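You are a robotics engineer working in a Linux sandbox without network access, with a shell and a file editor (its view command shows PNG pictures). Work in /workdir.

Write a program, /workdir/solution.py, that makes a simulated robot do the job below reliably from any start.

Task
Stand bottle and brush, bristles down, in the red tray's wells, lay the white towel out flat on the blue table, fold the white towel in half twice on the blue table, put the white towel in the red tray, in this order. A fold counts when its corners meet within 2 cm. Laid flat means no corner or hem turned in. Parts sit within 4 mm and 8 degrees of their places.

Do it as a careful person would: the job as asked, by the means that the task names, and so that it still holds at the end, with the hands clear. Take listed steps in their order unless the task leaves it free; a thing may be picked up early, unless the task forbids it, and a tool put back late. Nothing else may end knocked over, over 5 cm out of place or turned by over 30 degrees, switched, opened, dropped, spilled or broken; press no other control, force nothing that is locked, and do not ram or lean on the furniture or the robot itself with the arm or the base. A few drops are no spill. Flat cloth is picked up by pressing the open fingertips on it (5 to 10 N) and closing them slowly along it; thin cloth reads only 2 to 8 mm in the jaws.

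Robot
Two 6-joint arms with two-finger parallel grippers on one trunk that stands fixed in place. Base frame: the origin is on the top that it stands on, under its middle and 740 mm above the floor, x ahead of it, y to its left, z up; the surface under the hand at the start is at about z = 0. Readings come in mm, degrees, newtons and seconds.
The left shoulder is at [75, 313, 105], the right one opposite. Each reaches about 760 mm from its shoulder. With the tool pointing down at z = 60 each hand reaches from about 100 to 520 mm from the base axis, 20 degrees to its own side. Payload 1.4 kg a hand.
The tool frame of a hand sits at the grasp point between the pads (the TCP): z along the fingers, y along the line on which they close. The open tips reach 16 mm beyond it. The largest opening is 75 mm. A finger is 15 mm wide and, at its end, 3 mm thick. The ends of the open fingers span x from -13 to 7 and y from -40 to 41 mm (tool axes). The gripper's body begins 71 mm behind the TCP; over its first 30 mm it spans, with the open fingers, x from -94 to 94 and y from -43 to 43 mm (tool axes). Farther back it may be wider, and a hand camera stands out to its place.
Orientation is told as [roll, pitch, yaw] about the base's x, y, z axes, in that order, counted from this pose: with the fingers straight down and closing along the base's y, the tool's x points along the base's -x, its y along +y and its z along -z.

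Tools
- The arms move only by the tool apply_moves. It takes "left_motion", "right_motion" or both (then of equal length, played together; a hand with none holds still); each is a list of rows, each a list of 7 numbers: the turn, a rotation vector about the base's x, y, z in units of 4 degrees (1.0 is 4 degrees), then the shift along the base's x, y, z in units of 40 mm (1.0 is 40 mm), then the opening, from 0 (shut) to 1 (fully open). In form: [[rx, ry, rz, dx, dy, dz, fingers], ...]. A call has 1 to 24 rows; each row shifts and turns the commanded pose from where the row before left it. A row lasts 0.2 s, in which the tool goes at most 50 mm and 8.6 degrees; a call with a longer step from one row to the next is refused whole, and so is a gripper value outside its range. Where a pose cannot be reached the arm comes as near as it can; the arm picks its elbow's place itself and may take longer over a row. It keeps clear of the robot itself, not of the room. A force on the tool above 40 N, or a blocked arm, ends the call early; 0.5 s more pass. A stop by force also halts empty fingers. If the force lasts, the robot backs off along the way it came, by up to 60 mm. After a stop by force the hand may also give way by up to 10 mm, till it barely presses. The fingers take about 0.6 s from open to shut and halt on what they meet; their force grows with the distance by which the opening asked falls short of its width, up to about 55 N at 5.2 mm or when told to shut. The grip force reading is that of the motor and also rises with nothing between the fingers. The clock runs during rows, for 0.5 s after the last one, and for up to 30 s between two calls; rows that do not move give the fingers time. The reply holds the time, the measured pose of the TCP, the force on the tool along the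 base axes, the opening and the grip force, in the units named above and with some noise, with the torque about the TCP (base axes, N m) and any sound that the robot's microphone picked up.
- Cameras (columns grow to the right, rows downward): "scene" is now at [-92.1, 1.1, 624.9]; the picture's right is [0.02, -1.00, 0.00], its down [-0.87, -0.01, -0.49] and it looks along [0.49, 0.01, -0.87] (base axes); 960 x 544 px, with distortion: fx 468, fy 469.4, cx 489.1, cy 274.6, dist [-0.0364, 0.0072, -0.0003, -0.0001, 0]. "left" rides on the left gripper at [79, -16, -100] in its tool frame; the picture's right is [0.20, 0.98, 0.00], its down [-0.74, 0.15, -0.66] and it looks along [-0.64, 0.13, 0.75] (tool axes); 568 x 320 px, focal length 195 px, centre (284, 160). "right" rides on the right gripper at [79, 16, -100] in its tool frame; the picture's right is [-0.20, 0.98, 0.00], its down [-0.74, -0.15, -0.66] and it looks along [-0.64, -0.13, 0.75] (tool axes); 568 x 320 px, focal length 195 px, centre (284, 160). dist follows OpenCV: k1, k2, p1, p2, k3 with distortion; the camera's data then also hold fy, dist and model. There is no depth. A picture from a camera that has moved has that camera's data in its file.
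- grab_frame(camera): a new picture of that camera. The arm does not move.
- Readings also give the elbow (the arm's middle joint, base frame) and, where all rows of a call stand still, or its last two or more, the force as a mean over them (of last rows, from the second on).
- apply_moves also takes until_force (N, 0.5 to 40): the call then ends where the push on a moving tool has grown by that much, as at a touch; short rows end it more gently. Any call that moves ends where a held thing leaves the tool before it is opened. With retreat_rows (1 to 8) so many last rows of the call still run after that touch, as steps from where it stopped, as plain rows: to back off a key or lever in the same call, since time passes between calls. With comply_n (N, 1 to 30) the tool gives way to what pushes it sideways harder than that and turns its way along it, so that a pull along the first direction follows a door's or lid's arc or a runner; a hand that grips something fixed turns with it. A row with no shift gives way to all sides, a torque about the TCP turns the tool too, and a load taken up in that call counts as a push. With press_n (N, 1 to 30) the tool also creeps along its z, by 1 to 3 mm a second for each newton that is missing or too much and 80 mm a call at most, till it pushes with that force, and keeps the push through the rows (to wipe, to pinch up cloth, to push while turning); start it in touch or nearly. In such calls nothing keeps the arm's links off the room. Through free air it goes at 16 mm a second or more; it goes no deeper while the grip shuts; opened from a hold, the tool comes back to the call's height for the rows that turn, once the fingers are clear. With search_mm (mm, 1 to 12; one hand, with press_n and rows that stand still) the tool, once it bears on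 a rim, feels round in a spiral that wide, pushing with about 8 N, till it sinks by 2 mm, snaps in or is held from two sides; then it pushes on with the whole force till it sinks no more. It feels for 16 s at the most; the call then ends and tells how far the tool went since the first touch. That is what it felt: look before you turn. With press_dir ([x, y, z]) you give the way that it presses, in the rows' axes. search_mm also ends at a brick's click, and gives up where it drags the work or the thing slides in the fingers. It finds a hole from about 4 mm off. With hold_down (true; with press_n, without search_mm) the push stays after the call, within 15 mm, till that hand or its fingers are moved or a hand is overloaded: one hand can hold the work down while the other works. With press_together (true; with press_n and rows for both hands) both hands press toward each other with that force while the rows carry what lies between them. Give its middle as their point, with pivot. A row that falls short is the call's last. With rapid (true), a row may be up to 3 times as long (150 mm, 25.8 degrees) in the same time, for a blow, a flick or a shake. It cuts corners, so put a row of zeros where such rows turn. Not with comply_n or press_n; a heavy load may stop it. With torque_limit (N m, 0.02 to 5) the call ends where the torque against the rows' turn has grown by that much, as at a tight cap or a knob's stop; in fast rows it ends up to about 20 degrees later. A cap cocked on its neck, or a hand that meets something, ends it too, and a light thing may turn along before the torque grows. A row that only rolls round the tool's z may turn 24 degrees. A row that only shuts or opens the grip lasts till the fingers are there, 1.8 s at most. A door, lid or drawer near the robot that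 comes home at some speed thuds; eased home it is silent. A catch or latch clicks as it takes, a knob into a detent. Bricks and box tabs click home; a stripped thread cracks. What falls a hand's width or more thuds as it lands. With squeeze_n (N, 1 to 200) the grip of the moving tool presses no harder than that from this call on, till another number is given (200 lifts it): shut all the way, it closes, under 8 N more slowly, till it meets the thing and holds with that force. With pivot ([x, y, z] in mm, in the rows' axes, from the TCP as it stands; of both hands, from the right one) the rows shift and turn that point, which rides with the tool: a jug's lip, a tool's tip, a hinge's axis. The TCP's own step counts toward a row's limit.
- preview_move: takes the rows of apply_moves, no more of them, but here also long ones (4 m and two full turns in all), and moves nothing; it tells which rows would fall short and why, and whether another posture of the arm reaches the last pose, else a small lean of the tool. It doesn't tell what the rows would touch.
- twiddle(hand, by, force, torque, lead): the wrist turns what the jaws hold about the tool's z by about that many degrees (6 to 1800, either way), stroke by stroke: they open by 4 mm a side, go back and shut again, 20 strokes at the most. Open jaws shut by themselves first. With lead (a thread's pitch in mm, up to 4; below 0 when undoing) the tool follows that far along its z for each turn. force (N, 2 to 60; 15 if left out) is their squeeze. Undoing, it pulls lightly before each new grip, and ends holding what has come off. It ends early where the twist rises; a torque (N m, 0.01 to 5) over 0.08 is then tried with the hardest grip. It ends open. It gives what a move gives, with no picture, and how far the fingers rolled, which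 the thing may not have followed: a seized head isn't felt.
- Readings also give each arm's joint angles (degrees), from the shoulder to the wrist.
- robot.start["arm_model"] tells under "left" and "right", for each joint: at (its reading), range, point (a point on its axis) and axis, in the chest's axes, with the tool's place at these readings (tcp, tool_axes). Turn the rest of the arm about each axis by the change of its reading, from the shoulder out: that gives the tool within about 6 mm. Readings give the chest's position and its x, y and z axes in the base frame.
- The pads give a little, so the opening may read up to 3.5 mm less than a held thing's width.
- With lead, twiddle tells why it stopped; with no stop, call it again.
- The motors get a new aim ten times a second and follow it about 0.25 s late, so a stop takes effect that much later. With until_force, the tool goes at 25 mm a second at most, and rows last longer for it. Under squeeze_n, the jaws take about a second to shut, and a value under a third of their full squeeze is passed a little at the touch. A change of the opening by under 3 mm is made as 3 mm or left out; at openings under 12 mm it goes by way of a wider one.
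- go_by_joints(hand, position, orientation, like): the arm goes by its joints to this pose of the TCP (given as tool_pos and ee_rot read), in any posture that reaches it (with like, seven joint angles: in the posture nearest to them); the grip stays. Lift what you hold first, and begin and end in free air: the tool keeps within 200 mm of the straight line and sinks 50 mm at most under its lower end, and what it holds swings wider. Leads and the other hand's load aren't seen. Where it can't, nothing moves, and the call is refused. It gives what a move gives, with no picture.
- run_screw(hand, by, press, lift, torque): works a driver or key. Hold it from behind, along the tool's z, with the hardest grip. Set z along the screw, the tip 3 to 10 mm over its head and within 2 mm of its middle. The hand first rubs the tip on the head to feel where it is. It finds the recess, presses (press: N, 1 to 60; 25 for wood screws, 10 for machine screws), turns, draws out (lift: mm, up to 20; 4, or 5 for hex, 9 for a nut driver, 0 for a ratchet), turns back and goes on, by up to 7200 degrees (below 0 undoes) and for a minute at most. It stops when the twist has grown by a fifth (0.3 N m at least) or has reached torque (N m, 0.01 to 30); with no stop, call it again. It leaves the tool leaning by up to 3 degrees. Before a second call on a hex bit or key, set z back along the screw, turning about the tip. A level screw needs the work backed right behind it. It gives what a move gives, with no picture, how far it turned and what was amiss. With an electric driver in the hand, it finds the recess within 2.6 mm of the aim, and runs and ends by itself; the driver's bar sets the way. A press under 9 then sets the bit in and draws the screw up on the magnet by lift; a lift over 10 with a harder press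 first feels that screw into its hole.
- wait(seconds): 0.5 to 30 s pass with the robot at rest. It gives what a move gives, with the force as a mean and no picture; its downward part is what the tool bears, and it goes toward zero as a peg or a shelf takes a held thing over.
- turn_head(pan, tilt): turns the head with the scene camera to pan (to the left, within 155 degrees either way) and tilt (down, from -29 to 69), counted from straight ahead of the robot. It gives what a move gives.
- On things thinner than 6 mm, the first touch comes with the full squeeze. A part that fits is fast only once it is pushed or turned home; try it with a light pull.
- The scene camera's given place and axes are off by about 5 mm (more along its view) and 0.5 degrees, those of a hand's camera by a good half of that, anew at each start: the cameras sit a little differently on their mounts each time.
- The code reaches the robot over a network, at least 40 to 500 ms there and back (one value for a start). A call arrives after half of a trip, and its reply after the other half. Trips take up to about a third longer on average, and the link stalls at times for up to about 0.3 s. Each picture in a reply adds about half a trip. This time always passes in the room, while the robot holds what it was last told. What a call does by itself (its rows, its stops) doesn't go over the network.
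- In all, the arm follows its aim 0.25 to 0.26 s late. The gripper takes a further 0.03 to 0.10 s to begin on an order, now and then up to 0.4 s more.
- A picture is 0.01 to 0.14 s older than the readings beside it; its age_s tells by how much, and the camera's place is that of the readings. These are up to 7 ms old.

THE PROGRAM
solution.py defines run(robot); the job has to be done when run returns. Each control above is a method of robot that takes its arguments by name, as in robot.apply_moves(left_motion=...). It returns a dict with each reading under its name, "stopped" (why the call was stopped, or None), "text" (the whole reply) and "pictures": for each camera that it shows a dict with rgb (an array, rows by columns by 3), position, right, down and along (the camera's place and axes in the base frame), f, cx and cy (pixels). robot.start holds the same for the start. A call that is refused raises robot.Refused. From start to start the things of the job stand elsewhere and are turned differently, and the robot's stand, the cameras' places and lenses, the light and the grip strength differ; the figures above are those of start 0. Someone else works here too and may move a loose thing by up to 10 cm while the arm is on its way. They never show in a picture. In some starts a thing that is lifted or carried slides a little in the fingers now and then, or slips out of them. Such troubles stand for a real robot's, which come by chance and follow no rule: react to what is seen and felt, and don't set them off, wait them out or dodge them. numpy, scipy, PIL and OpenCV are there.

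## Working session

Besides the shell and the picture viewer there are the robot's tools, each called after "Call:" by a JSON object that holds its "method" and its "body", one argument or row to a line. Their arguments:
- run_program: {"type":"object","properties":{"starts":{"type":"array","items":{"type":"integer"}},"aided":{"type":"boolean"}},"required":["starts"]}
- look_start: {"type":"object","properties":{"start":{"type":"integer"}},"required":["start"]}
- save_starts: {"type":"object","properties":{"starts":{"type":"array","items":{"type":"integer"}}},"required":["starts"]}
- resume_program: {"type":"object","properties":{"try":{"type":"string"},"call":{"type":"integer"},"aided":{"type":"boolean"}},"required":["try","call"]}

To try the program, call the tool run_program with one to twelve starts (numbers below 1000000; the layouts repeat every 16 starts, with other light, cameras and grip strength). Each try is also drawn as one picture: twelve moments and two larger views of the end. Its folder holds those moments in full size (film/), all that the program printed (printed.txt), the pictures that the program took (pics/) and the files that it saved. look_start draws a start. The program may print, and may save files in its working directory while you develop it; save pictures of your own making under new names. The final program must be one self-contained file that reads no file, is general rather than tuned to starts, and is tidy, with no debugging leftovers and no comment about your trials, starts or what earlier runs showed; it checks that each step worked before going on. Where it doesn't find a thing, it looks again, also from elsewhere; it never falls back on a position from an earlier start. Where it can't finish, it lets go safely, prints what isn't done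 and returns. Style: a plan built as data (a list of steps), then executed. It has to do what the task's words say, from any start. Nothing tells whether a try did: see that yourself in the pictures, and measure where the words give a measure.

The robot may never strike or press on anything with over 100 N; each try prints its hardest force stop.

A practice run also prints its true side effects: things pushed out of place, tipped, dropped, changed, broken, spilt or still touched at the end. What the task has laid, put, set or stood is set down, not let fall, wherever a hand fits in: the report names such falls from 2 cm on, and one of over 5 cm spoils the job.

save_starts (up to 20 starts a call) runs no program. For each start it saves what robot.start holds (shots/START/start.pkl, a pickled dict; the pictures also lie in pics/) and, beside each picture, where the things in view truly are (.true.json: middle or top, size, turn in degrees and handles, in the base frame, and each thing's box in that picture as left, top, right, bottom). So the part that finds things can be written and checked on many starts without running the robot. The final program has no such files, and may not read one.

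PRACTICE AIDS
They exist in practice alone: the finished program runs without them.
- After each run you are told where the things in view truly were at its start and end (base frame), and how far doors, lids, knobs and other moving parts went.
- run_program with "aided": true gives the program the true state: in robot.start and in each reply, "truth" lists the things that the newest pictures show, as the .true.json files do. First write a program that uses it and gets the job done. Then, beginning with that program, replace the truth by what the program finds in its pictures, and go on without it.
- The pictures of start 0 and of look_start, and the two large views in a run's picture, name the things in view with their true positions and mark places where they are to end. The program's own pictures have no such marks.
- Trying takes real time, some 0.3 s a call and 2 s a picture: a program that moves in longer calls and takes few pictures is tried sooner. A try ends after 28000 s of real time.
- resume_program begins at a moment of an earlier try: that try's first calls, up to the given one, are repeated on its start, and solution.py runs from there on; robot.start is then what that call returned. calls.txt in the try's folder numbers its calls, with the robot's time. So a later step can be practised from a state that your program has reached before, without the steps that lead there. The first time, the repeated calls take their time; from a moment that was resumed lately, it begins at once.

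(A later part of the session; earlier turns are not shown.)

```bash
cd /workdir && cat src/a_geom.py src/b_rig.py src/c_view.py src/f_cell.py
```

```text
from collections import namedtuple
from contextlib import suppress

import cv2
import numpy as np
from scipy.optimize import least_squares
from scipy.spatial.transform import Rotation

# All lengths are in mm and all angles in degrees, in the robot's base frame.

HANDS = ("left", "right")
UP = np.array([0.0, 0.0, 1.0])
FINGERS_DOWN = np.diag([-1.0, 1.0, -1.0])
FULL_OPENING = 75.0
BETWEEN_TIPS = np.array([-3.0, 0.0, 16.0])
ARM_FOOT = {"left": np.array([60.0, 300.0, 0.0]), "right": np.array([60.0, -300.0, 0.0])}


class Trouble(Exception):
    """A step did not go as it should."""


# ---------------------------------------------------------------- geometry

def at_height(p, z):
    return np.array([p[0], p[1], z], float)


def span(v):
    """Level length of a vector."""
    return float(np.hypot(v[0], v[1]))


def level(v):
    """Level unit vector along v."""
    return at_height(v, 0) / max(span(v), 1e-9)


def left_of(v):
    return np.array([-v[1], v[0], 0.0])


def bearing(v):
    return float(np.degrees(np.arctan2(v[1], v[0])))


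def heading(angle):
    return np.array([np.cos(np.radians(angle)), np.sin(np.radians(angle)), 0.0])


def wrapped(angle, period=360.0):
    return (angle + period / 2) % period - period / 2


def turn(vector):
    return Rotation.from_rotvec(vector, degrees=True).as_matrix()


def turn_between(start, end):
    return Rotation.from_matrix(end @ start.T).as_rotvec(degrees=True)


def facing(yaw):
    """Fingers straight down, the hand's camera looking along the bearing yaw."""
    return turn(UP * yaw) @ FINGERS_DOWN


def yaw_of(rotation):
    return bearing(rotation[:, 1]) - 90


def pointing(rotation, direction, angle):
    """The same tool, leaned so that its fingers point toward a level direction."""
    return turn(-left_of(level(direction)) * angle) @ rotation


def aligning(start, end):
    """The smallest rotation that takes one unit vector to another."""
    axis = np.cross(start, end)
    return turn(axis / max(np.linalg.norm(axis), 1e-9) * np.degrees(np.arccos(np.clip(start @ end, -1, 1))))


def joint_angles(hand, position, rotation):
    """The six joint angles for a tool pose, or None where the arm is too short."""
    upper, fore = 264.0, 252.3
    tool_x, tool_z = rotation[:, 0], rotation[:, 2]
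    knuckle = position - 44.7 * tool_x - 166.0 * tool_z - ARM_FOOT[hand]
    out = level(knuckle)
    pitch = np.arctan2(tool_z @ out, tool_z[2]) % (2 * np.pi)
    wrist = span(knuckle) - 20.0 - 74.1 * np.sin(pitch), knuckle[2] - 105.0 - 74.1 * np.cos(pitch)
    stretch = np.hypot(*wrist)
    if not 60.0 < stretch < 498.0:
        return None
    shoulder = np.arctan2(*wrist) - np.arccos((stretch**2 + upper**2 - fore**2) / (2 * stretch * upper))
    elbow = np.arccos((stretch**2 - upper**2 - fore**2) / (2 * upper * fore)) + np.radians(13.77)
    hinge = np.sin(pitch) * UP - np.cos(pitch) * out
    roll = np.arctan2(np.cross(hinge, tool_x) @ tool_z, -hinge @ tool_x)
    swing = np.arccos(np.clip(-tool_z @ left_of(out), -1, 1))
    return np.degrees([-np.arctan2(out[1], out[0]), shoulder, elbow, pitch - shoulder - elbow, swing, roll])


def reaches(hand, position, rotation):
    angles = joint_angles(hand, position, rotation)
    return angles is not None and bool(np.all(angles > [-140, -80, 5, -82, 10, -114])
                                       and np.all(angles < [165, 110, 168, 82, 170, 114]))


def leaned(hand, position, rotation, direction=None):
    """The rotation with the least lean (away from the arm's foot, unless told) that reaches, or None."""
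    direction = position - ARM_FOOT[hand] if direction is None else direction
    options = (pointing(rotation, direction, angle) for angle in range(80))
    return next((option for option in options if reaches(hand, position, option)), None)


def within_reach(hand, position, rotation):
    """A rotation near the wanted one with which the hand gets to a position."""
    outward = position - ARM_FOOT[hand]
    easing = turn_between(rotation, pointing(facing(bearing(outward)), outward, 25))
    for share in np.linspace(0, 1, 11):
        found = leaned(hand, position, turn(share * easing) @ rotation)
        if found is not None:
            return found
    raise Trouble(f"the {hand} hand cannot reach {np.round(position)}")



# ---------------------------------------------------------------- the robot

class Rig:
    """The robot, moved from where its readings say that it is."""

    def __init__(self, robot):
        self.robot = robot
        self.now = robot.start
        self.gap = {hand: self.opening(hand) if self.opening(hand) > 12 else 0.0 for hand in HANDS}

    def position(self, hand):
        return np.array(self.now[hand + "_tool_pos"], float)

    def rotation(self, hand):
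        return Rotation.from_euler("xyz", self.now[hand + "_ee_rot"], degrees=True).as_matrix() @ FINGERS_DOWN

    def opening(self, hand):
        return float(self.now[hand + "_opening"])

    def cut_short(self):
        return bool(self.now["stopped"]) or any("out of reach" in key for key in self.now)

    def play(self, steps, **options):
        """Run rows given per hand as (turn, shift, opening); False if they ended early."""
        rows = {hand + "_motion": [[*map(float, np.r_[np.divide(spin, 4), np.divide(shift, 40)]),
                                    float(np.clip(gap / FULL_OPENING, 0, 1))] for spin, shift, gap in own]
                for hand, own in steps.items()}
        for hand, own in steps.items():
            self.gap[hand] = own[-1][2]
        for first in range(0, len(next(iter(rows.values()))), 24):
            self.now = self.robot.apply_moves(**{key: own[first:first + 24] for key, own in rows.items()}, **options)
            if self.cut_short():
                return False
        return True

    def move(self, paths, pace=35.0, gap=None, **options):
        """Take one or both hands through lists of (position, rotation), leaning where the reach needs it."""
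        last = {hand: (self.position(hand), self.rotation(hand)) for hand in paths}
        sent = dict(last)
        steps = {hand: [] for hand in paths}
        for goals in zip(*paths.values()):
            legs = {hand: (np.asarray(p, float) - last[hand][0], turn_between(last[hand][1], r))
                    for hand, (p, r) in zip(paths, goals)}
            count = max(int(np.ceil(max(np.linalg.norm(shift) / pace, np.linalg.norm(spin) / 7.0, 1e-6)))
                        for shift, spin in legs.values())
            for _ in range(count):
                rows = {}
                for hand, (shift, spin) in legs.items():
                    p, r = last[hand] = last[hand][0] + shift / count, turn(spin / count) @ last[hand][1]
                    r = within_reach(hand, p, r)
                    rows[hand] = turn_between(sent[hand][1], r), p - sent[hand][0]
                    sent[hand] = p, r
                parts = max(int(np.linalg.norm(spin) / 8.2) + 1 for spin, _ in rows.values())
                for hand, (spin, shift) in rows.items():
                    steps[hand] += [(spin / parts, shift / parts, self.gap[hand] if gap is None else gap)] * parts
        return self.play(steps, **options)

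    def go(self, hand, position, rotation=None, **options):
        return self.move({hand: [(position, self.rotation(hand) if rotation is None else rotation)]}, **options)

    def shift(self, hands, *steps, **options):
        """Take the hands through the same steps one after the other."""
        return self.move({hand: [(self.position(hand) + way, self.rotation(hand)) for way in np.cumsum(steps, 0)]
                          for hand in hands}, **options)

    def travel(self, goals, height=185.0, gap=None):
        """Rise, swing round the arms' feet clear of all that stands, and come down at (position, rotation)."""
        paths = {}
        for hand, (position, rotation) in goals.items():
            ends = [(self.position(hand), self.rotation(hand)), (np.asarray(position, float), rotation)]
            polar = np.array([[span(p - ARM_FOOT[hand]), bearing(p - ARM_FOOT[hand]),
                               wrapped(yaw_of(r) - bearing(p - ARM_FOOT[hand])), max(p[2], height)] for p, r in ends])
            paths[hand] = [(at_height(ends[0][0], polar[0, 3]), ends[0][1])]
            for share in np.arange(1, 6) / 5:
                radius, angle, roll, z = polar[0] + share * (polar[1] - polar[0])
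                tilt = sum(weight * turn_between(facing(yaw_of(r)), r) @ facing(yaw_of(r))
                           for weight, (_, r) in zip((1 - share, share), ends))
                paths[hand].append((ARM_FOOT[hand] + radius * heading(angle) + z * UP, facing(angle + roll) @ turn(tilt)))
            paths[hand].append(ends[1])
        if not self.move(paths, pace=45, gap=gap):
            raise Trouble("an arm was stopped on its way")

    def nudge(self, shifts, pace=20.0, **options):
        """Shift the hands' commands as they are, without turning the tools."""
        count = int(max(np.linalg.norm(shift) for shift in shifts.values()) / pace) + 1
        return self.play({hand: [(0 * UP, np.divide(shift, count), self.gap[hand])] * count
                          for hand, shift in shifts.items()}, **options)

    def settle(self, goals, within=1.5):
        """Take up what the soft joints trail behind their goals."""
        for _ in range(4):
            misses = {hand: goal - self.position(hand) for hand, goal in goals.items()}
            misses = {hand: miss for hand, miss in misses.items() if np.linalg.norm(miss) > within}
            if not misses:
                break
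            self.nudge(misses)

    def fingertips(self, hand):
        return self.position(hand) + self.rotation(hand) @ BETWEEN_TIPS

    def fingers(self, hands, gap, rows=1, **options):
        return self.play({hand: [(0 * UP, 0 * UP, self.gap[hand] + (gap - self.gap[hand]) * (row + 1) / rows)
                                 for row in range(rows)] for hand in hands}, **options)

    def press(self, hands, force, rows=7):
        self.play({hand: [(0 * UP, 0 * UP, self.gap[hand])] * rows for hand in hands},
                  press_n=force, press_dir=[0, 0, -1])

    def lift_off(self, hands, rise=6.0):
        """Rise out of a press until the tools really move."""
        goals = {hand: self.position(hand)[2] + rise for hand in hands}
        for _ in range(6):
            low = {hand: UP * (goal - self.position(hand)[2] + 6) for hand, goal in goals.items()
                   if self.position(hand)[2] < goal - 1}
            if not low:
                break
            self.nudge(low)

    def withdraw(self, hands):
        """Open the fingers where they are and rise; an arm that is at a joint's end rises by its joints."""
        for hand in hands:
            self.fingers([hand], 50, rows=2, squeeze_n=200)
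            goal = self.position(hand) + 70 * UP
            if not self.go(hand, goal, pace=20) and self.position(hand)[2] < goal[2] - 35:
                rotation = within_reach(hand, goal + 50 * UP, facing(bearing(goal - ARM_FOOT[hand]))) @ FINGERS_DOWN
                with suppress(self.robot.Refused):
                    self.now = self.robot.go_by_joints(
                        hand=hand, position=(goal + 50 * UP).tolist(),
                        orientation=Rotation.from_matrix(rotation).as_euler("xyz", degrees=True).tolist())
# ---------------------------------------------------------------- pictures

class View:
    """A picture with its camera's place, its colours taken relative to the blue table's."""

    def __init__(self, picture, shift=0.0):
        self.rgb = cv2.GaussianBlur(np.asarray(picture["rgb"], np.float32), (0, 0), 0.6)
        self.origin = np.array(picture["position"], float) + shift
        self.axes = np.array([picture["right"], picture["down"], picture["along"]], float)
        self.focal = np.array([picture["f"], picture.get("fy", picture["f"])], float)
        self.centre = np.array([picture["cx"], picture["cy"]], float) - 0.5
        self.distortion = np.array(picture.get("dist", np.zeros(5)), float)

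        logs = np.log(self.rgb + 4)
        smooth = cv2.blur(logs, (7, 7)).reshape(-1, 3)
        smooth = smooth[(smooth[:, 1] > 3.6) & (smooth[:, 2] - smooth[:, 1] > -0.1)]
        blueness = smooth[:, 2] - smooth[:, 0]
        table = smooth[blueness > max(np.percentile(blueness, 95) - 0.15, 0.1)] if len(smooth) else smooth
        logs -= np.median(table, 0) if len(table) > 500 else np.float32([4.62, 4.79, 4.92])
        self.red, self.light, self.blue = logs[..., 0] - logs[..., 1], logs[..., 1], logs[..., 2] - logs[..., 1]
        self.colour = np.dstack([self.red, self.blue, 0.4 * self.light])

    def mask(self, kind):
        red, blue, light = self.red, self.blue, self.light
        if kind == "table":
            found = (abs(red - blue) < 0.2) & (abs(red + blue) < 0.25) & (light > -0.9)
        elif kind == "white":
            found = (red - blue > 0.18) & (red - blue < 0.62) & (red > 0) & (red < 0.33) & (light > -0.35)
        elif kind == "red":
            found = (red > 0.6) & (red + blue > 0.25)
        elif kind == "green":
            found = (red < -0.15) & (blue < -0.3)
        else:
            found = (red > 0.25) & (blue < -0.35) & (red + blue < 0.25)
        return found.astype(np.float32)

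    def project(self, points):
        local = (np.asarray(points, float) - self.origin) @ self.axes.T
        depth = np.maximum(local[..., 2], 1.0)
        x, y = local[..., 0] / depth, local[..., 1] / depth
        k1, k2, p1, p2, k3 = self.distortion
        r2 = np.minimum(x * x + y * y, 3.0)
        gain = 1 + r2 * (k1 + r2 * (k2 + r2 * k3))
        bent = [x * gain + 2 * p1 * x * y + p2 * (r2 + 2 * x * x), y * gain + 2 * p2 * x * y + p1 * (r2 + 2 * y * y)]
        return np.stack(bent, -1) * self.focal + self.centre

    def on_plane(self, pixels, z):
        flat = (np.asarray(pixels, float) - self.centre) / self.focal
        straight = cv2.undistortPoints(flat.reshape(-1, 1, 2), np.eye(3), self.distortion).reshape(flat.shape)
        rays = straight @ self.axes[:2] + self.axes[2]
        return self.origin + rays * (z - self.origin[2]) / np.minimum(rays[..., 2:], -1e-3)

    def shows(self, pixels, margin):
        return np.all((pixels > margin) & (pixels < np.array(self.rgb.shape[1::-1]) - margin), -1)


def sample(image, pixels):
    """Interpolated values of an image at a two-dimensional array of pixels; zero outside it."""
    pixels = np.clip(pixels, -1e4, 1e4).astype(np.float32)
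    return cv2.remap(image, pixels[..., 0], pixels[..., 1], cv2.INTER_LINEAR)


def grid(low, high, step, z):
    """Points of a level grid, x along the rows and y along the columns."""
    x, y = np.meshgrid(np.arange(low[0], high[0], step), np.arange(low[1], high[1], step))
    return np.dstack([x, y, np.full(x.shape, float(z))])


# ---------------------------------------------------------------- the workplace

class Cell:
    """The robot with its cameras, and what it has last seen of the table and the tray."""

    def __init__(self, robot):
        self.robot, self.rig = robot, Rig(robot)
        self.camera_offsets = {hand: camera_offset(View(robot.start["pictures"][hand]), self.rig.position(hand),
                                                   self.rig.rotation(hand), self.rig.opening(hand)) for hand in HANDS}
        self.table = self.tray = None
        self.head = None
        self.towel_was = None
        self.tray_shift = np.zeros(3)

    def look(self, camera):
        picture = self.robot.grab_frame(camera=camera)["pictures"][camera]
        return View(picture, self.rig.rotation(camera) @ self.camera_offsets[camera] if camera in HANDS else 0.0)

    def park(self, hands=HANDS):
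        """Swing the arms out to the sides, where they hide nothing."""
        goals = {hand: (ARM_FOOT[hand] + radius * heading(angle) + 190 * UP, facing(angle))
                 for hand, radius, angle in (("left", 350, 92), ("right", 460, -94)) if hand in hands}
        goals = {hand: goal for hand, goal in goals.items() if span(goal[0] - self.rig.position(hand)) > 30}
        if goals:
            self.rig.travel(goals)

    def survey(self, finder, name, park=True):
        """What finder makes of the scene camera's picture; the head turns elsewhere while it finds nothing."""
        if park:
            self.park()
        for head in ((0, 55), (25, 45), (-25, 45), (0, 66)):
            if head != self.head:
                self.robot.turn_head(pan=head[0], tilt=head[1])
                self.head = head
            view = self.look("scene")
            if self.table is None:
                self.table = find_table(view)
            self.tray = find_tray(view) or self.tray
            found = finder(view) if self.table is not None and self.tray else None
            if found is not None:
                return found
        raise Trouble(f"the {name} is not to be seen")

    def in_tray(self, point):
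        return self.tray[0] + self.tray[1] @ point

    def from_tray(self, points):
        return (points - self.tray[0]) @ self.tray[1]
```

```bash
cd /workdir && cat src/d_shapes.py src/e_find.py src/g_parts.py; cat dev/dbg2.py
```

```text
# ---------------------------------------------------------------- shapes of the hard things

def ring(radius, z, centre=(0, 0), count=24):
    return np.array([radius * heading(angle) + at_height(centre, z) for angle in np.arange(count) * 360 / count])


def rectangle(half_x, half_y, z, centre=(0, 0)):
    return np.array([[1, 1, 0], [-1, 1, 0], [-1, -1, 0], [1, -1, 0]]) * [half_x, half_y, 0] + at_height(centre, z)


def along_loop(points, pixels, spacing):
    """Evenly spaced points on a closed line, and the line's normals in the picture."""
    sides = np.roll(pixels, -1, 0) - pixels
    lengths = np.clip(np.linalg.norm(sides, axis=1), 1e-6, 1000)
    ends = np.cumsum(lengths)
    marks = np.arange(spacing / 2, ends[-1], spacing)
    side = np.searchsorted(ends, marks)
    rest = ((ends[side] - marks) / lengths[side])[:, None]
    return (points[side] * rest + np.roll(points, -1, 0)[side] * (1 - rest),
            sides[side][:, ::-1] * [1, -1] / lengths[side, None])


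class Solid:
    """A thing made of convex pieces, known by its outline."""

    def __init__(self, *pieces):
        self.pieces = [np.vstack(piece) for piece in pieces]

    def edges(self, view, position, rotation):
        hulls = []
        for piece in self.pieces:
            points = piece @ rotation.T + position
            pixels = view.project(points).astype(np.float32)
            order = cv2.convexHull(pixels, returnPoints=False)[:, 0]
            hulls.append((points[order], pixels[order]))
        hulls.sort(key=lambda hull: np.linalg.norm(hull[0].mean(0) - view.origin))
        edges = []
        for rank, hull in enumerate(hulls):
            points, normals = along_loop(*hull, 2.0)
            free = [all(cv2.pointPolygonTest(nearer, tuple(pixel), False) < 0 for _, nearer in hulls[:rank])
                    for pixel in view.project(points) + 0.7 * normals]
            edges.append((points[free], normals[free]))
        return tuple(map(np.vstack, zip(*edges)))

    @staticmethod
    def contrast(view, strips):
        colour = sample(view.colour, strips)
        step = np.roll(colour, 2, 1) + np.roll(colour, 3, 1) - np.roll(colour, -2, 1) - np.roll(colour, -3, 1)
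        return np.linalg.norm(step, axis=2) / 2 * (np.roll(colour[..., 0], 3, 1) < 0.85)


class Ridges:
    """A red thing known by the bright tops of its walls."""

    def __init__(self, *loops):
        self.loops = loops

    def edges(self, view, position, rotation):
        loops = [loop @ rotation.T + position for loop in self.loops]
        loops = [along_loop(loop, loop[:, :2], 3.0) for loop in loops]
        points, across = map(np.vstack, zip(*loops))
        lengthwise = view.project(points + np.c_[-across[:, 1], across[:, 0], 0 * across[:, 0]]) - view.project(points)
        return points, lengthwise[:, ::-1] * [1, -1] / np.maximum(np.linalg.norm(lengthwise, axis=1), 1e-6)[:, None]

    @staticmethod
    def contrast(view, strips):
        red = sample(view.rgb[..., 0], strips)
        sides = np.maximum(np.roll(red, 5, 1), np.roll(red, -5, 1)) + (np.roll(red, 5, 1) + np.roll(red, -5, 1)) / 2
        return 2 * np.maximum(red - sides / 2, 0) / (red + 10) * (sample(view.red, strips) > 0.5)


BOTTLE = Solid([ring(19, 0), ring(19, 74), ring(8.5, 93)], [ring(10.5, 94), ring(10.5, 108)],
               [ring(3.5, 108), ring(1.8, 124)])
BRUSH = Solid([rectangle(15, 11, 0), rectangle(15, 11, 20)], [rectangle(17, 13, 20), rectangle(17, 13, 32)],
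              [ring(7.5, 32), ring(7.5, 62)], [ring(7.5, 62), ring(10.7, 96), ring(7.8, 106)])
FINGER = np.array([[7.7, 0, 10.4], [7.7, 2, 10.4], [-7.3, 0, 10.4], [4.7, 0, -45.6], [4.7, 17, -45.6], [-54.3, 0, -45.6]])
ROUND_WELL, SQUARE_WELL = np.array([-44.8, 131.0, 4.0]), np.array([44.9, 131.0, 4.0])
TRAY = Ridges(np.vstack([ring(11.6, 35, corner)[np.arange(6 * i, 6 * i + 7) % 24]
                         for i, corner in enumerate(rectangle(86.6, 151.6, 0))]),
              np.array([[-95, 98.6, 32.6], [95, 98.6, 32.6]]),
              ring(21.9, 29.6, ROUND_WELL), rectangle(19.1, 15.1, 23.8, SQUARE_WELL))


def fit_shape(view, shape, position, rotation, pivot, slack, widths=(8, 6, 4, 3, 2, 1.5, 1.5)):
    """Move a shape onto its edges in a picture.

    slack is how far it is expected to be turned about the pivot (degrees) and shifted (mm), per base axis.
    Returns its position, its rotation and the share of its edges that the picture confirms.
    """
    offsets = np.arange(-2 * widths[0] - 3, 2 * widths[0] + 3.1, 0.5)
    change, confirmed = np.zeros(6), 0.0
    for width in widths:
        spin = turn(change[:3])
        points, normals = shape.edges(view, spin @ (position - pivot) + pivot + change[3:], spin @ rotation)
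        seen = view.shows(view.project(points), 6)
        points, normals = points[seen], normals[seen]
        if len(points) < 12:
            return position, rotation, 0.0
        pixels = view.project(points)
        contrast = shape.contrast(view, pixels[:, None] + offsets[:, None] * normals[:, None])
        belief = (np.minimum(contrast, 0.3 + 0.3 * contrast) ** 3 * np.exp(-0.5 * (offsets / width) ** 2)
                  * (abs(offsets) < 2 * widths[0]))
        belief *= abs(offsets - offsets[belief.argmax(1), None]) < 1.6
        found = belief @ offsets / (belief.sum(1) + 1e-12)
        weight = np.clip(contrast[np.arange(len(points)), belief.argmax(1)] / 0.25, 0, 1) ** 2
        moves = [np.cross(np.radians(axis), points - pivot - change[3:]) for axis in np.eye(3)] + list(np.eye(3))
        effect = np.array([np.sum((view.project(points + move) - pixels) * normals, 1) for move in moves]).T
        step = np.zeros(6)
        for _ in range(6):
            trust = weight / (1 + ((found - effect @ step) / (0.3 * width)) ** 2) / (1 + 0.25 * width ** 2)
            step = np.linalg.solve(effect.T @ (effect * trust[:, None]) + np.diag(1 / np.square(slack)),
                                   effect.T @ (trust * found) - change / np.square(slack))
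        change += step
        confirmed = float(np.mean(weight * np.exp(-(found - effect @ step) ** 2)))
    spin = turn(change[:3])
    return spin @ (position - pivot) + pivot + change[3:], spin @ rotation, confirmed


# ---------------------------------------------------------------- finding things

Part = namedtuple("Part", "name shape colour colour_heights yaws grip_height grip_width height well rim")
PARTS = {"bottle": Part("bottle", BOTTLE, "green", (12, 35, 55, 75), (0,), 66, 37, 124, ROUND_WELL, 29.6),
         "brush": Part("brush", BRUSH, "wood", (26, 42, 58), (0, 45, 90, 135), 90, 19.6, 106, SQUARE_WELL, 23.8)}


def blobs(mask, smallest):
    """The connected patches of a mask, the largest first."""
    _, labels, stats, _ = cv2.connectedComponentsWithStats(mask.astype(np.uint8))
    return [labels == i + 1 for i in np.argsort(-stats[1:, 4]) if stats[i + 1, 4] >= smallest]


def camera_offset(view, position, rotation, opening):
    """How far a hand's camera is from its given place (tool axes), judged by where it sees the fingers."""
    fingers = Solid(*([(FINGER + [0, opening / 2, 0]) * [1, side, 1]] for side in (1, -1)))
    seen, _, confirmed = fit_shape(view, fingers, position, rotation, position, [0.01] * 3 + [3] * 3)
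    return rotation.T @ (position - seen) if confirmed > 0.2 else np.zeros(3)


def find_table(view):
    """The blue table's corners with the least and with the greatest x and y."""
    points = grid((0, -900), (900, 900), 2.0, 0)
    patches = blobs(cv2.medianBlur(sample(view.mask("table"), view.project(points)), 5) > 0.5, 20000)
    if not patches:
        return None
    top = patches[0]
    far = np.percentile([points[0, row, 0].max() for row in top if row.any()], 60)
    sides = np.percentile([points[column, 0, 1][[0, -1]] for column in top.T if column.any()], [15, 85], axis=0)
    return np.array([[0.0, sides[0, 0]], [far, sides[1, 1]]])


def table_area(view, table, margin):
    """The part of a picture that has the blue table behind it, by its colour or by its known place."""
    pixels = grid((0, 0), view.red.shape[::-1], 1, 0)[..., :2]
    area = over_table(view.on_plane(pixels, 0), table, margin).astype(np.uint8)
    patches = blobs(cv2.medianBlur(view.mask("table") * (view.red < view.blue + 0.12), 5), 2500)
    if patches:
        cv2.fillConvexPoly(area, cv2.convexHull(np.argwhere(np.any(patches, 0))[:, ::-1].astype(np.int32)), 1)
    return cv2.erode(area, np.ones((3, 3)))


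def over_table(points, table, margin):
    return np.all((points[..., :2] > table[0] + margin) & (points[..., :2] < table[1] - margin), -1)


def find_tray(view):
    """The tray's place and its turn about the upright, from the scene camera."""
    fits = []
    for patch in blobs(view.mask("red"), 1500)[:1]:
        outline = view.on_plane(np.argwhere(patch)[::3, ::-1], 22)[:, :2]
        middle, sides, angle = cv2.minAreaRect(outline.astype(np.float32))
        middle = at_height(middle, 0)
        for yaw in angle + 90 * (sides[0] > sides[1]) + np.array([0, 180]):
            fits.append(fit_shape(view, TRAY, middle, turn(UP * yaw), middle, [0.3, 0.3, 3, 12, 12, 1],
                                  (10, 8, 6, 4, 3, 2, 1.5, 1.5)))
    if not fits or max(fit[2] for fit in fits) < 0.4:
        return None
    position, rotation, _ = max(fits, key=lambda fit: fit[2])
    return at_height(position, 0), turn(UP * bearing(rotation[:, 0]))


def find_part(view, part, table, tilt_slack):
    """Foot and rotation of the bottle or the brush where it stands on the table."""
    mask = view.mask(part.colour) * table_area(view, table, 5 + 15 * tilt_slack)
    fits = []
    for patch in blobs(cv2.morphologyEx(mask.astype(np.uint8), cv2.MORPH_OPEN, np.ones((4, 4))), 16)[:3]:
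        for z in part.colour_heights:
            spot = view.on_plane(np.argwhere(patch).mean(0)[::-1], z)
            for yaw in part.yaws:
                fits.append(fit_shape(view, part.shape, at_height(spot, 0), turn(UP * yaw), at_height(spot, 90),
                                      [tilt_slack, tilt_slack, 25, 15, 15, 2]))
    fits = [fit for fit in fits if fit[2] > 0.45 and over_table(fit[0], table, 0)]
    return max(fits, key=lambda fit: fit[2]) if fits else None


# ---------------------------------------------------------------- bottle and brush

# Balls (x, y, z, radius) that cover the left hand with its camera, in the tool's axes.
HAND_BALLS = np.array([[x, side * y, z, radius] for side in (1, -1) for x, y, z, radius in (
    (-3, 40, 6, 11), (-8, 44, -18, 15), (-32, 44, -24, 14), (-10, 50, -52, 19), (-45, 50, -52, 19),
    (-78, 50, -58, 17), (-20, 22, -94, 24), (-70, 22, -94, 24))] + [[90, -16, -110, 26], [45, -8, -128, 22]])
SHOULDER_BALLS = np.array([[60, 300, 60, 45], [70, 300, 115, 55]])


def part_balls(part, foot):
    return np.array([[*(foot + UP * z), radius] for z, radius in ((18, 23), (45, 21), (70, 20), (part.height - 12, 13))])


def clearance(poses, obstacles, held=None):
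    """The least gap between the left hand (and a part that it holds upright) and the obstacles along a path."""
    least = 100.0
    for (start, rotation), (end, last_rotation) in zip(poses, poses[1:]):
        for share in np.linspace(0, 1, 12):
            position = start + share * (end - start)
            turned = turn(share * turn_between(rotation, last_rotation)) @ rotation
            if not reaches("left", position, pointing(turned, position - ARM_FOOT["left"], 8)) \
                    and not reaches("left", position, turned):
                return -100.0
            balls = np.c_[HAND_BALLS[:, :3] @ turned.T + position, HAND_BALLS[:, 3]]
            if held:
                balls = np.vstack([balls, part_balls(held, position - UP * held.grip_height)])
            gaps = np.linalg.norm(balls[:, None, :3] - obstacles[:, :3], axis=2) - balls[:, 3:] - obstacles[:, 3]
            least = min(least, gaps.min(initial=least))
    return least


def carrying_path(cell, part, start, rotation, part_yaw, obstacles):
    """The clearest way from a grip to just over the part's well, and its clearance."""
    goal = cell.in_tray(part.well) + UP * (part.grip_height + 38)
    yaw = yaw_of(rotation)
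    if len(part.yaws) > 1:
        fitting = wrapped(bearing(cell.tray[1][:, 0]) - part_yaw, 180)
        spins = [fitting, fitting - 180 * np.sign(fitting)]
    else:
        spins = [bearing(goal - ARM_FOOT["left"]) + side - yaw for side in (0, 35, -35, 55, -55)]
    best = -np.inf, None, None
    for spin in spins:
        end = turn(UP * spin) @ rotation
        for rise, back, aside in ((48, 0, 0), (48, 80, 0), (48, 80, 70), (48, 80, -70), (145, 80, 0)):
            lifted = start + UP * rise
            via = lifted - back * heading(yaw) + aside * heading(yaw + 90)
            over = at_height(goal, lifted[2])
            path = [(start, rotation), (start + UP * 48, rotation), (via, rotation),
                    ((via + over) / 2, turn(UP * spin / 2) @ rotation), (over, end), (goal, end)]
            gap = clearance(path + [(goal - UP * 38, end)], obstacles, part)
            merit = min(gap, 18) - (rise + back + abs(aside)) / 60 - abs(spin) / 90
            if merit > best[0]:
                best = merit, path[1:], gap
    return best[1:]


def choose_grip(cell, part, foot, part_yaw, obstacles):
    """A hand rotation that reaches the part and its well and keeps clear of the other part."""
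    point = foot + UP * part.grip_height
    radial = bearing(point - ARM_FOOT["left"])
    best = -np.inf, None
    for aside in (0, 25, -25, 50, -50):
        upright = facing(radial + aside)
        least = next((lean for lean in range(10, 60, 3)
                      if reaches("left", point + UP * 25, pointing(upright, heading(radial + aside), lean))), None)
        for lean in (max(least, 20), least) if least else ():
            rotation = pointing(upright, heading(radial + aside), lean)
            gap = min(clearance([(point - 85 * rotation[:, 2], rotation), (point, rotation)], obstacles),
                      carrying_path(cell, part, point, rotation, part_yaw, obstacles)[1])
            if min(gap, 15) > best[0]:
                best = min(gap, 15), rotation
            if gap >= 15:
                return rotation
    if best[0] < 0:
        raise Trouble(f"no hand fits to the {part.name}")
    return best[1]


def refit_part(view, part, foot, rotation):
    """The part near where it was thought to be; it may have slid or swung a little."""
    pivot = foot + rotation[:, 2] * part.grip_height
    across = view.axes[0]
    starts = [(0 * UP, 0 * UP), (0 * UP, -9 * rotation[:, 2]), (9 * across, 0 * UP), (-9 * across, 0 * UP)]
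    fits = [fit_shape(view, part.shape, pivot + shift + turn(spin) @ (foot - pivot), turn(spin) @ rotation,
                      pivot + shift, [3, 3, 5, 3, 3, 3], (6, 4, 3, 2, 1.5, 1.5)) for spin, shift in starts]
    best = max(fits, key=lambda fit: fit[2])
    best = fits[0] if fits[0][2] > best[2] - 0.06 else best
    if best[2] < 0.35:
        raise Trouble(f"the {part.name} is not where it should be")
    return best[:2]


def refit_tray(cell, view):
    """The tray as the left hand's camera sees it."""
    position, rotation = cell.tray
    fits = [fit_shape(view, TRAY, position + shift, rotation, cell.rig.position("left"), [4, 4, 4, 8, 8, 5],
                      (14, 10, 8, 6, 4, 3, 2, 1.5, 1.5)) for shift in [0 * UP, *ring(14, 0, count=5)]]
    position, rotation, confirmed = max(fits, key=lambda fit: fit[2])
    if confirmed < 0.3:
        raise Trouble("the tray is not where it was")
    return position, rotation


def settle_quarter_turn(part, sightings):
    """The last sighting's rotation, or that turned by a quarter where all the pictures together fit it better."""
    options = [turn(UP * yaw) for yaw in ((0, 90) if len(part.yaws) > 1 else (0,))]
    scores = [sum(fit_shape(view, part.shape, foot, rotation @ option, foot + rotation[:, 2] * part.grip_height,
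                            [2, 2, 8, 3, 3, 3], (4, 3, 2, 1.5, 1.5))[2] for view, foot, rotation in sightings)
              for option in options]
    NOTE('quarter', np.round(scores, 2).tolist())
    return sightings[-1][2] @ options[int(np.argmax(scores))]


def grasp_part(cell, part, foot, rotation, obstacles):
    """Take the standing part; gives its foot and rotation in the tool's axes."""
    rig = cell.rig
    for _ in range(3):
        grip = choose_grip(cell, part, foot, bearing(rotation[:, 0]), obstacles)
        rig.travel({"left": (foot + UP * part.grip_height - 85 * grip[:, 2], grip)}, gap=FULL_OPENING)
        view = cell.look("left")
        seen = find_part(view, part, cell.table, 3.0)
        if seen is None:
            raise Trouble(f"the {part.name} is no longer there")
        moved, (foot, rotation) = span(seen[0] - foot), seen[:2]
        if moved < 30:
            break
    sightings = [(view, foot, rotation)]
    for _ in range(5):
        axis, point = rotation[:, 2], foot + rotation[:, 2] * part.grip_height
        closing = rig.rotation("left")[:, 1]
        miss = rig.rotation("left").T @ (point - rig.position("left"))
        if np.all(abs(miss) < [3.5, 1.5, 4]) and abs(closing @ axis) < 0.05:
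            break
        square = np.cross(np.cross(axis, closing), axis)
        rig.go("left", point, aligning(closing, square / np.linalg.norm(square)) @ rig.rotation("left"), pace=20)
        rig.settle({"left": point}, 1.0)
        view = cell.look("left")
        foot, rotation = refit_part(view, part, foot, rotation)
        sightings.append((view, foot, rotation))
    rig.fingers(["left"], part.grip_width + 12)
    rig.fingers(["left"], 0, rows=4, squeeze_n=35)
    rig.fingers(["left"], 0, rows=3)
    if abs(rig.opening("left") - part.grip_width) > 3:
        raise Trouble(f"the {part.name} does not sit straight in the fingers")
    foot, rotation = refit_part(cell.look("left"), part, foot, settle_quarter_turn(part, sightings))
    return rig.rotation("left").T @ (foot - rig.position("left")), rig.rotation("left").T @ rotation


def seat_part(cell, part, held):
    """Lower the held part into its well, guided by the hand's camera."""
    rig, on_rim = cell.rig, False
    for attempt in range(12):
        if rig.opening("left") < 8:
            raise Trouble(f"the {part.name} slipped from the fingers")
        view, hand, tool = cell.look("left"), rig.position("left"), rig.rotation("left")
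        origin, tray = refit_tray(cell, view)
        foot, rotation = refit_part(view, part, hand + tool @ held[0], tool @ held[1])
        height = (foot - origin) @ tray[:, 2]
        if on_rim and abs(height - part.rim) < 6:
            ray = foot - view.origin
            foot = foot + ray * (part.rim - height) / (ray @ tray[:, 2])
        held = tool.T @ (foot - hand), tool.T @ rotation

        to_base = cell.tray[1] @ tray.T
        tilt = turn_between(np.eye(3), aligning(to_base @ rotation[:, 2], UP))
        twist = -wrapped(bearing(tray.T @ rotation[:, 0]), 180) if len(part.yaws) > 1 else 0.0
        spin = tilt * (np.linalg.norm(tilt) > 6) + UP * twist * (abs(twist) > 3)
        miss = to_base @ (origin + tray @ at_height(part.well, part.rim + 4) - foot)
        NOTE('seat', part.name, attempt, on_rim, round(height, 1), miss, tilt, round(twist, 1))
        if on_rim:
            rig.lift_off(["left"], 4)
        lever = to_base @ (hand - foot)
        goal = hand + miss + turn(spin) @ lever - lever
        if spin.any():
            rig.go("left", goal, turn(spin) @ tool, pace=15)
        rig.settle({"left": goal}, 0.8)
        on_rim = not spin.any() and span(miss) < (8 if on_rim else 3.5)
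        if on_rim:
            heights = [rig.position("left")[2]]
            while len(heights) < 2 or heights[-2] - heights[-1] > 2 and len(heights) < 6:
                rig.press(["left"], 5, rows=8)
                heights.append(rig.position("left")[2])
            NOTE('sunk', np.array(heights) - heights[0])
            if heights[0] - heights[-1] > part.rim - 9:
                return
    raise Trouble(f"the {part.name} does not go into its well")


def standing_in_well(cell, view, part):
    foot = cell.in_tray(part.well)
    seen, rotation, confirmed = fit_shape(view, part.shape, foot, cell.tray[1], foot, [2, 2, 2, 3, 3, 2], (3, 2, 1.5, 1.5))
    NOTE('in well', part.name, seen - foot, round(confirmed, 2))
    return confirmed > 0.4 and np.linalg.norm(seen - foot) < 8 and rotation[2, 2] > 0.99


def stand_part(cell, name):
    rig, part = cell.rig, PARTS[name]

    def locate(view):
        found = {other.name: find_part(view, other, cell.table, 0.3) for other in PARTS.values()}
        return (found, view) if found[name] else None

    found, view = cell.survey(locate, name)
    obstacles = np.vstack([SHOULDER_BALLS] + [
        part_balls(other, found[other.name][0] if found[other.name] else cell.in_tray(other.well))
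        for other in PARTS.values() if other is not part])
    held = grasp_part(cell, part, *found[name][:2], obstacles)
    part_yaw = bearing(rig.rotation("left") @ held[1][:, 0])
    path, _ = carrying_path(cell, part, rig.position("left"), rig.rotation("left"), part_yaw, obstacles)
    if not rig.move({"left": path}, pace=30):
        raise Trouble(f"the {name} was stopped on its way")
    seat_part(cell, part, held)
    cell.tray_shift = at_height(rig.position("left") - cell.in_tray(part.well), 0)
    NOTE('tray shift', cell.tray_shift)
    rig.fingers(["left"], part.grip_width + 22, rows=2, squeeze_n=200)
    rig.go("left", rig.position("left") - 85 * rig.rotation("left")[:, 2], pace=20)


def part_stands(cell, name):
    return cell.survey(lambda view: standing_in_well(cell, view, PARTS[name]), "tray")



# ---- development hooks
import pickle as _pk, builtins as _bi
np.set_printoptions(suppress=True, precision=1, linewidth=200)
_LOG=[]; _F=[None]; _RIG=[None]
def NOTE(*a):
    if _F[0] is None: _F[0]=open('notes.txt','w')
    _bi.print(f"{_RIG[0].now['clock']:6.1f}",*a,file=_F[0],flush=True)
def SHOW(tag,hs=HANDS):
    n=_RIG[0].now
    NOTE(tag,*[f"{h[0].upper()} {n[h+'_tool_pos']} {n[h+'_ee_rot']} F{n[h+'_contact_force']} o{n[h+'_opening']} g{n[h+'_finger_force']}" for h in hs],(n['stopped'] or '')[:60],*[v for k,v in n.items() if 'reach' in k])
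def _look(self,camera):
    r=self.robot.grab_frame(camera=camera); p=r['pictures'][camera]
    t=r.get('truth'); t=t if isinstance(t,list) or t is None else t['things']
    tag=f'{len(_LOG):03d}'
    cv2.imwrite(f'{tag}_{camera}.png',p['rgb'][:,:,::-1])
    q={k:v for k,v in p.items() if k!='rgb'}
    if camera in HANDS: q['position']=np.array(q['position'])+self.rig.rotation(camera) @ self.camera_offsets[camera]
    _LOG.append((tag,camera,q,{k:v for k,v in self.rig.now.items() if k not in('pictures','text')},t))
    _pk.dump(_LOG,open('log.pkl','wb'))
    self.truth=t; o=''
    for x in t or []:
        if 'towel' in x['name'] and _WATCH[0]=='towel': o+=f" {np.array(x['own_corners']).astype(int).tolist()} top {x['top_z']} open {x['lies_open']}"
        elif _WATCH[0] in x['name']: o+=f" {x['centre']} yaw {x.get('yaw')} tilt {x.get('tilt')}"
    NOTE('look',tag,camera,o)
    return View(dict(q,rgb=p['rgb']))
_WATCH=['bottle']
Cell.look=_look
_init=Rig.__init__
def _init2(self,robot): _init(self,robot); _RIG[0]=self
Rig.__init__=_init2
_play=Rig.play
def _play2(self,steps,**k):
    ok=_play(self,steps,**k)
    if not ok: SHOW('CUT',list(steps))
    return ok
Rig.play=_play2
```

```bash
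cd /workdir && for d in runs/03[0-6]_start*; do if grep -q " sag " $d/notes.txt 2>/dev/null; then echo -n "$d "; grep " sag " $d/notes.txt | awk '{printf "%s ", $3}'; grep -m1 " over " $d/notes.txt | cut -c1-75; fi; done; cat dev/sum.py | head -50
```

```text
runs/030_start0 6.455602370649142  336.4 over L [480.4, -34.9, 36.6] [17.0, -10.7, -99.6] F[-3.0, 0.9, -2.1] 
runs/030_start11 17.098387572638437  523.4 over L [447.4, -79.3, 50.0] [18.2, -18.0, -91.8] F[3.2, -4.9, 0.5] o
runs/030_start5 7.2254138229586715  265.1 over L [449.4, -82.5, 37.7] [17.1, -17.1, -91.4] F[0.2, -0.2, 0.4] o
runs/030_start7 16.55693836005417  255.2 over L [447.5, -148.5, 47.6] [27.8, -24.6, -101.1] F[2.7, -4.5, 1.2]
runs/030_start8 13.206363466376807  243.2 over L [455.5, -125.6, 46.7] [25.8, -23.7, -99.3] F[3.4, -5.5, -0.4]
runs/031_start16 11.681817178610416  235.7 over L [438.2, -49.8, 45.7] [13.2, -13.3, -89.3] F[5.9, -7.8, 0.1] o
runs/031_start21 8.043775195171687  309.6 over L [459.8, -79.5, 35.9] [18.6, -18.2, -90.8] F[-0.2, 0.0, 0.3] o
runs/031_start22 13.667710146570442  330.6 over L [450.3, -53.1, 44.2] [14.7, -10.7, -97.8] F[-1.7, 0.6, -1.3] 
runs/031_start23 15.954845682373548  253.8 over L [456.7, -118.7, 48.8] [24.0, -21.9, -96.6] F[2.0, -3.6, -0.7]
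runs/031_start24 10.945181477519725  273.4 over L [438.9, -128.0, 41.7] [22.0, -22.5, -94.8] F[4.6, -7.0, 1.7] 
runs/032_start32 8.51766896981796 1118.3 over L [455.9, -45.2, 43.6] [14.8, -12.0, -93.4] F[3.7, -5.6, 1.1] o
runs/032_start37 8.141061396573276 1225.2 over L [431.8, -84.1, 41.0] [14.1, -16.7, -88.1] F[1.9, -3.9, 0.6] o
runs/032_start39 18.0 1224.7 over L [463.7, -144.7, 42.6] [28.9, -27.8, -98.6] F[-3.4, 1.7, -2.4]
runs/032_start40 13.039997711801 3006.7 over L [438.0, -152.3, 44.6] [26.1, -25.8, -98.7] F[5.1, -7.2, 0.4] 
runs/036_start53 5.588483101656784  312.4 over R [272.0, -494.1, 40.1] [33.5, -3.8, -8.0] F[-0.9, 2.9, 0.0] o4
runs/036_start55 18.0  252.2 over L [459.0, -136.0, 53.9] [27.8, -23.0, -101.0] F[-3.1, 3.0, -1.4
runs/036_start56 13.351085228542658  247.0 over L [460.5, -109.6, 46.2] [24.4, -19.9, -98.8] F[3.4, -5.7, 0.7] 
runs/036_start59 18.0  447.0 over L [458.0, -90.3, 51.8] [22.0, -19.0, -96.1] F[0.2, -1.7, 1.4] o
import sys,re,glob,ast,numpy as np
np.set_printoptions(suppress=True,precision=0,linewidth=200)
def I(v): return ','.join(str(int(round(x))) for x in np.ravel(v))
def load(d):
    steps=[]; 
    for l in open(d+'/notes.txt'):
        if 'STEP' in l: steps.append([l.split('STEP')[1].strip(),[]])
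        elif steps: steps[-1][1].append(l)
    return steps
def cs(l):
    m=re.search(r'(\[\[.*\]\]) top (\S+) open (\S+)',l)
    return (np.array(ast.literal_eval(m.group(1)),float),float(m.group(2)),float(m.group(3))) if m else None
def looks(ls): return [cs(l) for l in ls if ' scene' in l and cs(l)]
def spread(c): return max(np.hypot(*(a-b)[:2]) for a in c for b in c)
def opens(ls,tag): return [x for l in ls if tag in l for x in re.findall(r' o(\d\S*)',l)]
run=sys.argv[1]; want=sys.argv[2] if len(sys.argv)>2 else 'flat,f1,f2'
for d in sorted(glob.glob(f'/workdir/runs/{run}_start*'),key=lambda d:int(d.split('start')[1])):
    st=load(d); o=[d.split('start')[1].rjust(3)]
    for k,(n,ls) in enumerate(st):
        if n in('<lambda>','end') or not looks(ls): continue
        c,top,op=looks(ls)[-1]
        if 'flat' in want and n=='flatten_towel':
            ar=[l.split()[-2:] for l in ls if ' flat ' in l]
            o.append(f"{'lay' if any('laid' in l for l in ls) else 'smo' if any('slid' in l for l in ls) else '???'} {'/'.join(opens(ls,'laid'))} open{op} {ar[0][0][0] if ar else ''} top{top:.0f} nr{I(c[0,:2])} nl{I(c[3,:2])}|")
        if 'f1' in want and n=='fold_away' and any(' over ' in l for l in ls):
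            L=looks(ls); ov=L[-2][0]; lean=re.findall(r'\[[^]]*\]',[l for l in ls if ' over' in l][0])[1]
            o.append(f"F1 o{'/'.join(opens(ls,'over'))} over L{I(ov[3]-ov[2])} R{I(ov[0]-ov[1])} => L({I(c[3]-c[2])}) R({I(c[0]-c[1])}) bot L{I((c-ov)[2,:2])} R{I((c-ov)[1,:2])} lean {I(ast.literal_eval(lean)[:2])}|")
        if 'f2' in want and n=='draw_strip': o.append(f"D L({I((c[3]-c[2])[:2])}) R({I((c[0]-c[1])[:2])}) c2 {I(c[2,:2])} c1 {I(c[1,:2])}|")
        if 'f2' in want and n in('fold_across','stow_towel'):
            o.append(''.join('g'+l.split()[-1]+' ' for l in ls if ' grip ' in l)+f"{'F2' if 'fold' in n else 'ST'} o{'/'.join(opens(ls,'pinched')+opens(ls,'crease'))} c0({I((c[0]-c[1])[:2])}) c2({I((c[2]-c[1])[:2])}) c3({I((c[3]-c[1])[:2])}) S{spread(c):.0f}"+(f" c1 {I(c[1])}" if 'stow' in n else '')+'|')
    pr=open(d+'/printed.txt').read().strip().replace('\n','; ')
    print(' '.join(o),pr[:300] if 'f2' in want else '')
```

```bash
cd /workdir && cat > dev/sag.py <<'EOF'
import glob,re,ast,numpy as np
from scipy.spatial.transform import Rotation as R
D=np.diag([-1.,1,-1]); B=np.array([-3,0,16.])
rows=[]
for d in sorted(glob.glob('/workdir/runs/03[0-6]_start*')):
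    L=open(d+'/notes.txt').read().split('\n')
    for i,l in enumerate(L):
        if ' sag ' in l:
            sag=float(l.split()[2])
            p=[x for x in L[:i] if ' pressed L' in x][-1]
            pos,rot=[np.array(ast.literal_eval(x)) for x in re.findall(r'\[[^]]*\]',p)[:2]]
            o=float(re.search(r' o(\S+)',p).group(1))
            M=R.from_euler('xyz',rot,degrees=True).as_matrix()@D
            low=pos[2]-(abs(M[2,1])*o/2-M[2]@B)
            ov=[x for x in L[i:] if ' over L' in x]
            if not ov: continue
            r2=ast.literal_eval(re.findall(r'\[[^]]*\]',ov[0])[1])
            M2=R.from_euler('xyz',r2,degrees=True).as_matrix()@D
            lean=np.degrees(np.arccos(-M2[2,2]))
            rows.append((sag,low,lean)); print(d[-12:],round(sag,1),round(low,1),round(lean,1))
a=np.array(rows); X=np.c_[a[:,1],a[:,2],np.ones(len(a))]
c=np.linalg.lstsq(X,a[:,0],rcond=None)[0]; print(c,np.std(X@c-a[:,0]))
c=np.linalg.lstsq(X[:,1:],a[:,0],rcond=None)[0]; print(c,np.std(X[:,1:]@c-a[:,0]))
EOF
python3 dev/sag.py
```

```text
s/030_start0 6.5 4.0 20.0
/030_start11 17.1 6.5 25.4
s/030_start5 7.2 3.1 24.0
s/030_start7 16.6 8.9 36.5
s/030_start8 13.2 5.7 34.5
/031_start16 11.7 5.4 18.7
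/031_start21 8.0 2.4 25.8
/031_start22 13.7 4.8 18.1
/031_start23 16.0 5.3 32.0
/031_start24 10.9 6.9 31.1
/032_start32 8.5 4.8 19.0
/032_start37 8.1 4.1 21.7
/032_start39 18.0 7.8 39.2
/032_start40 13.0 7.8 36.0
/036_start55 18.0 5.7 35.5
/036_start56 13.4 5.4 31.1
/036_start59 18.0 7.8 28.8
[1.29953881 0.14983368 1.2382668 ] 2.517785956039984
[0.36320617 2.61892703] 3.056716278222103
```

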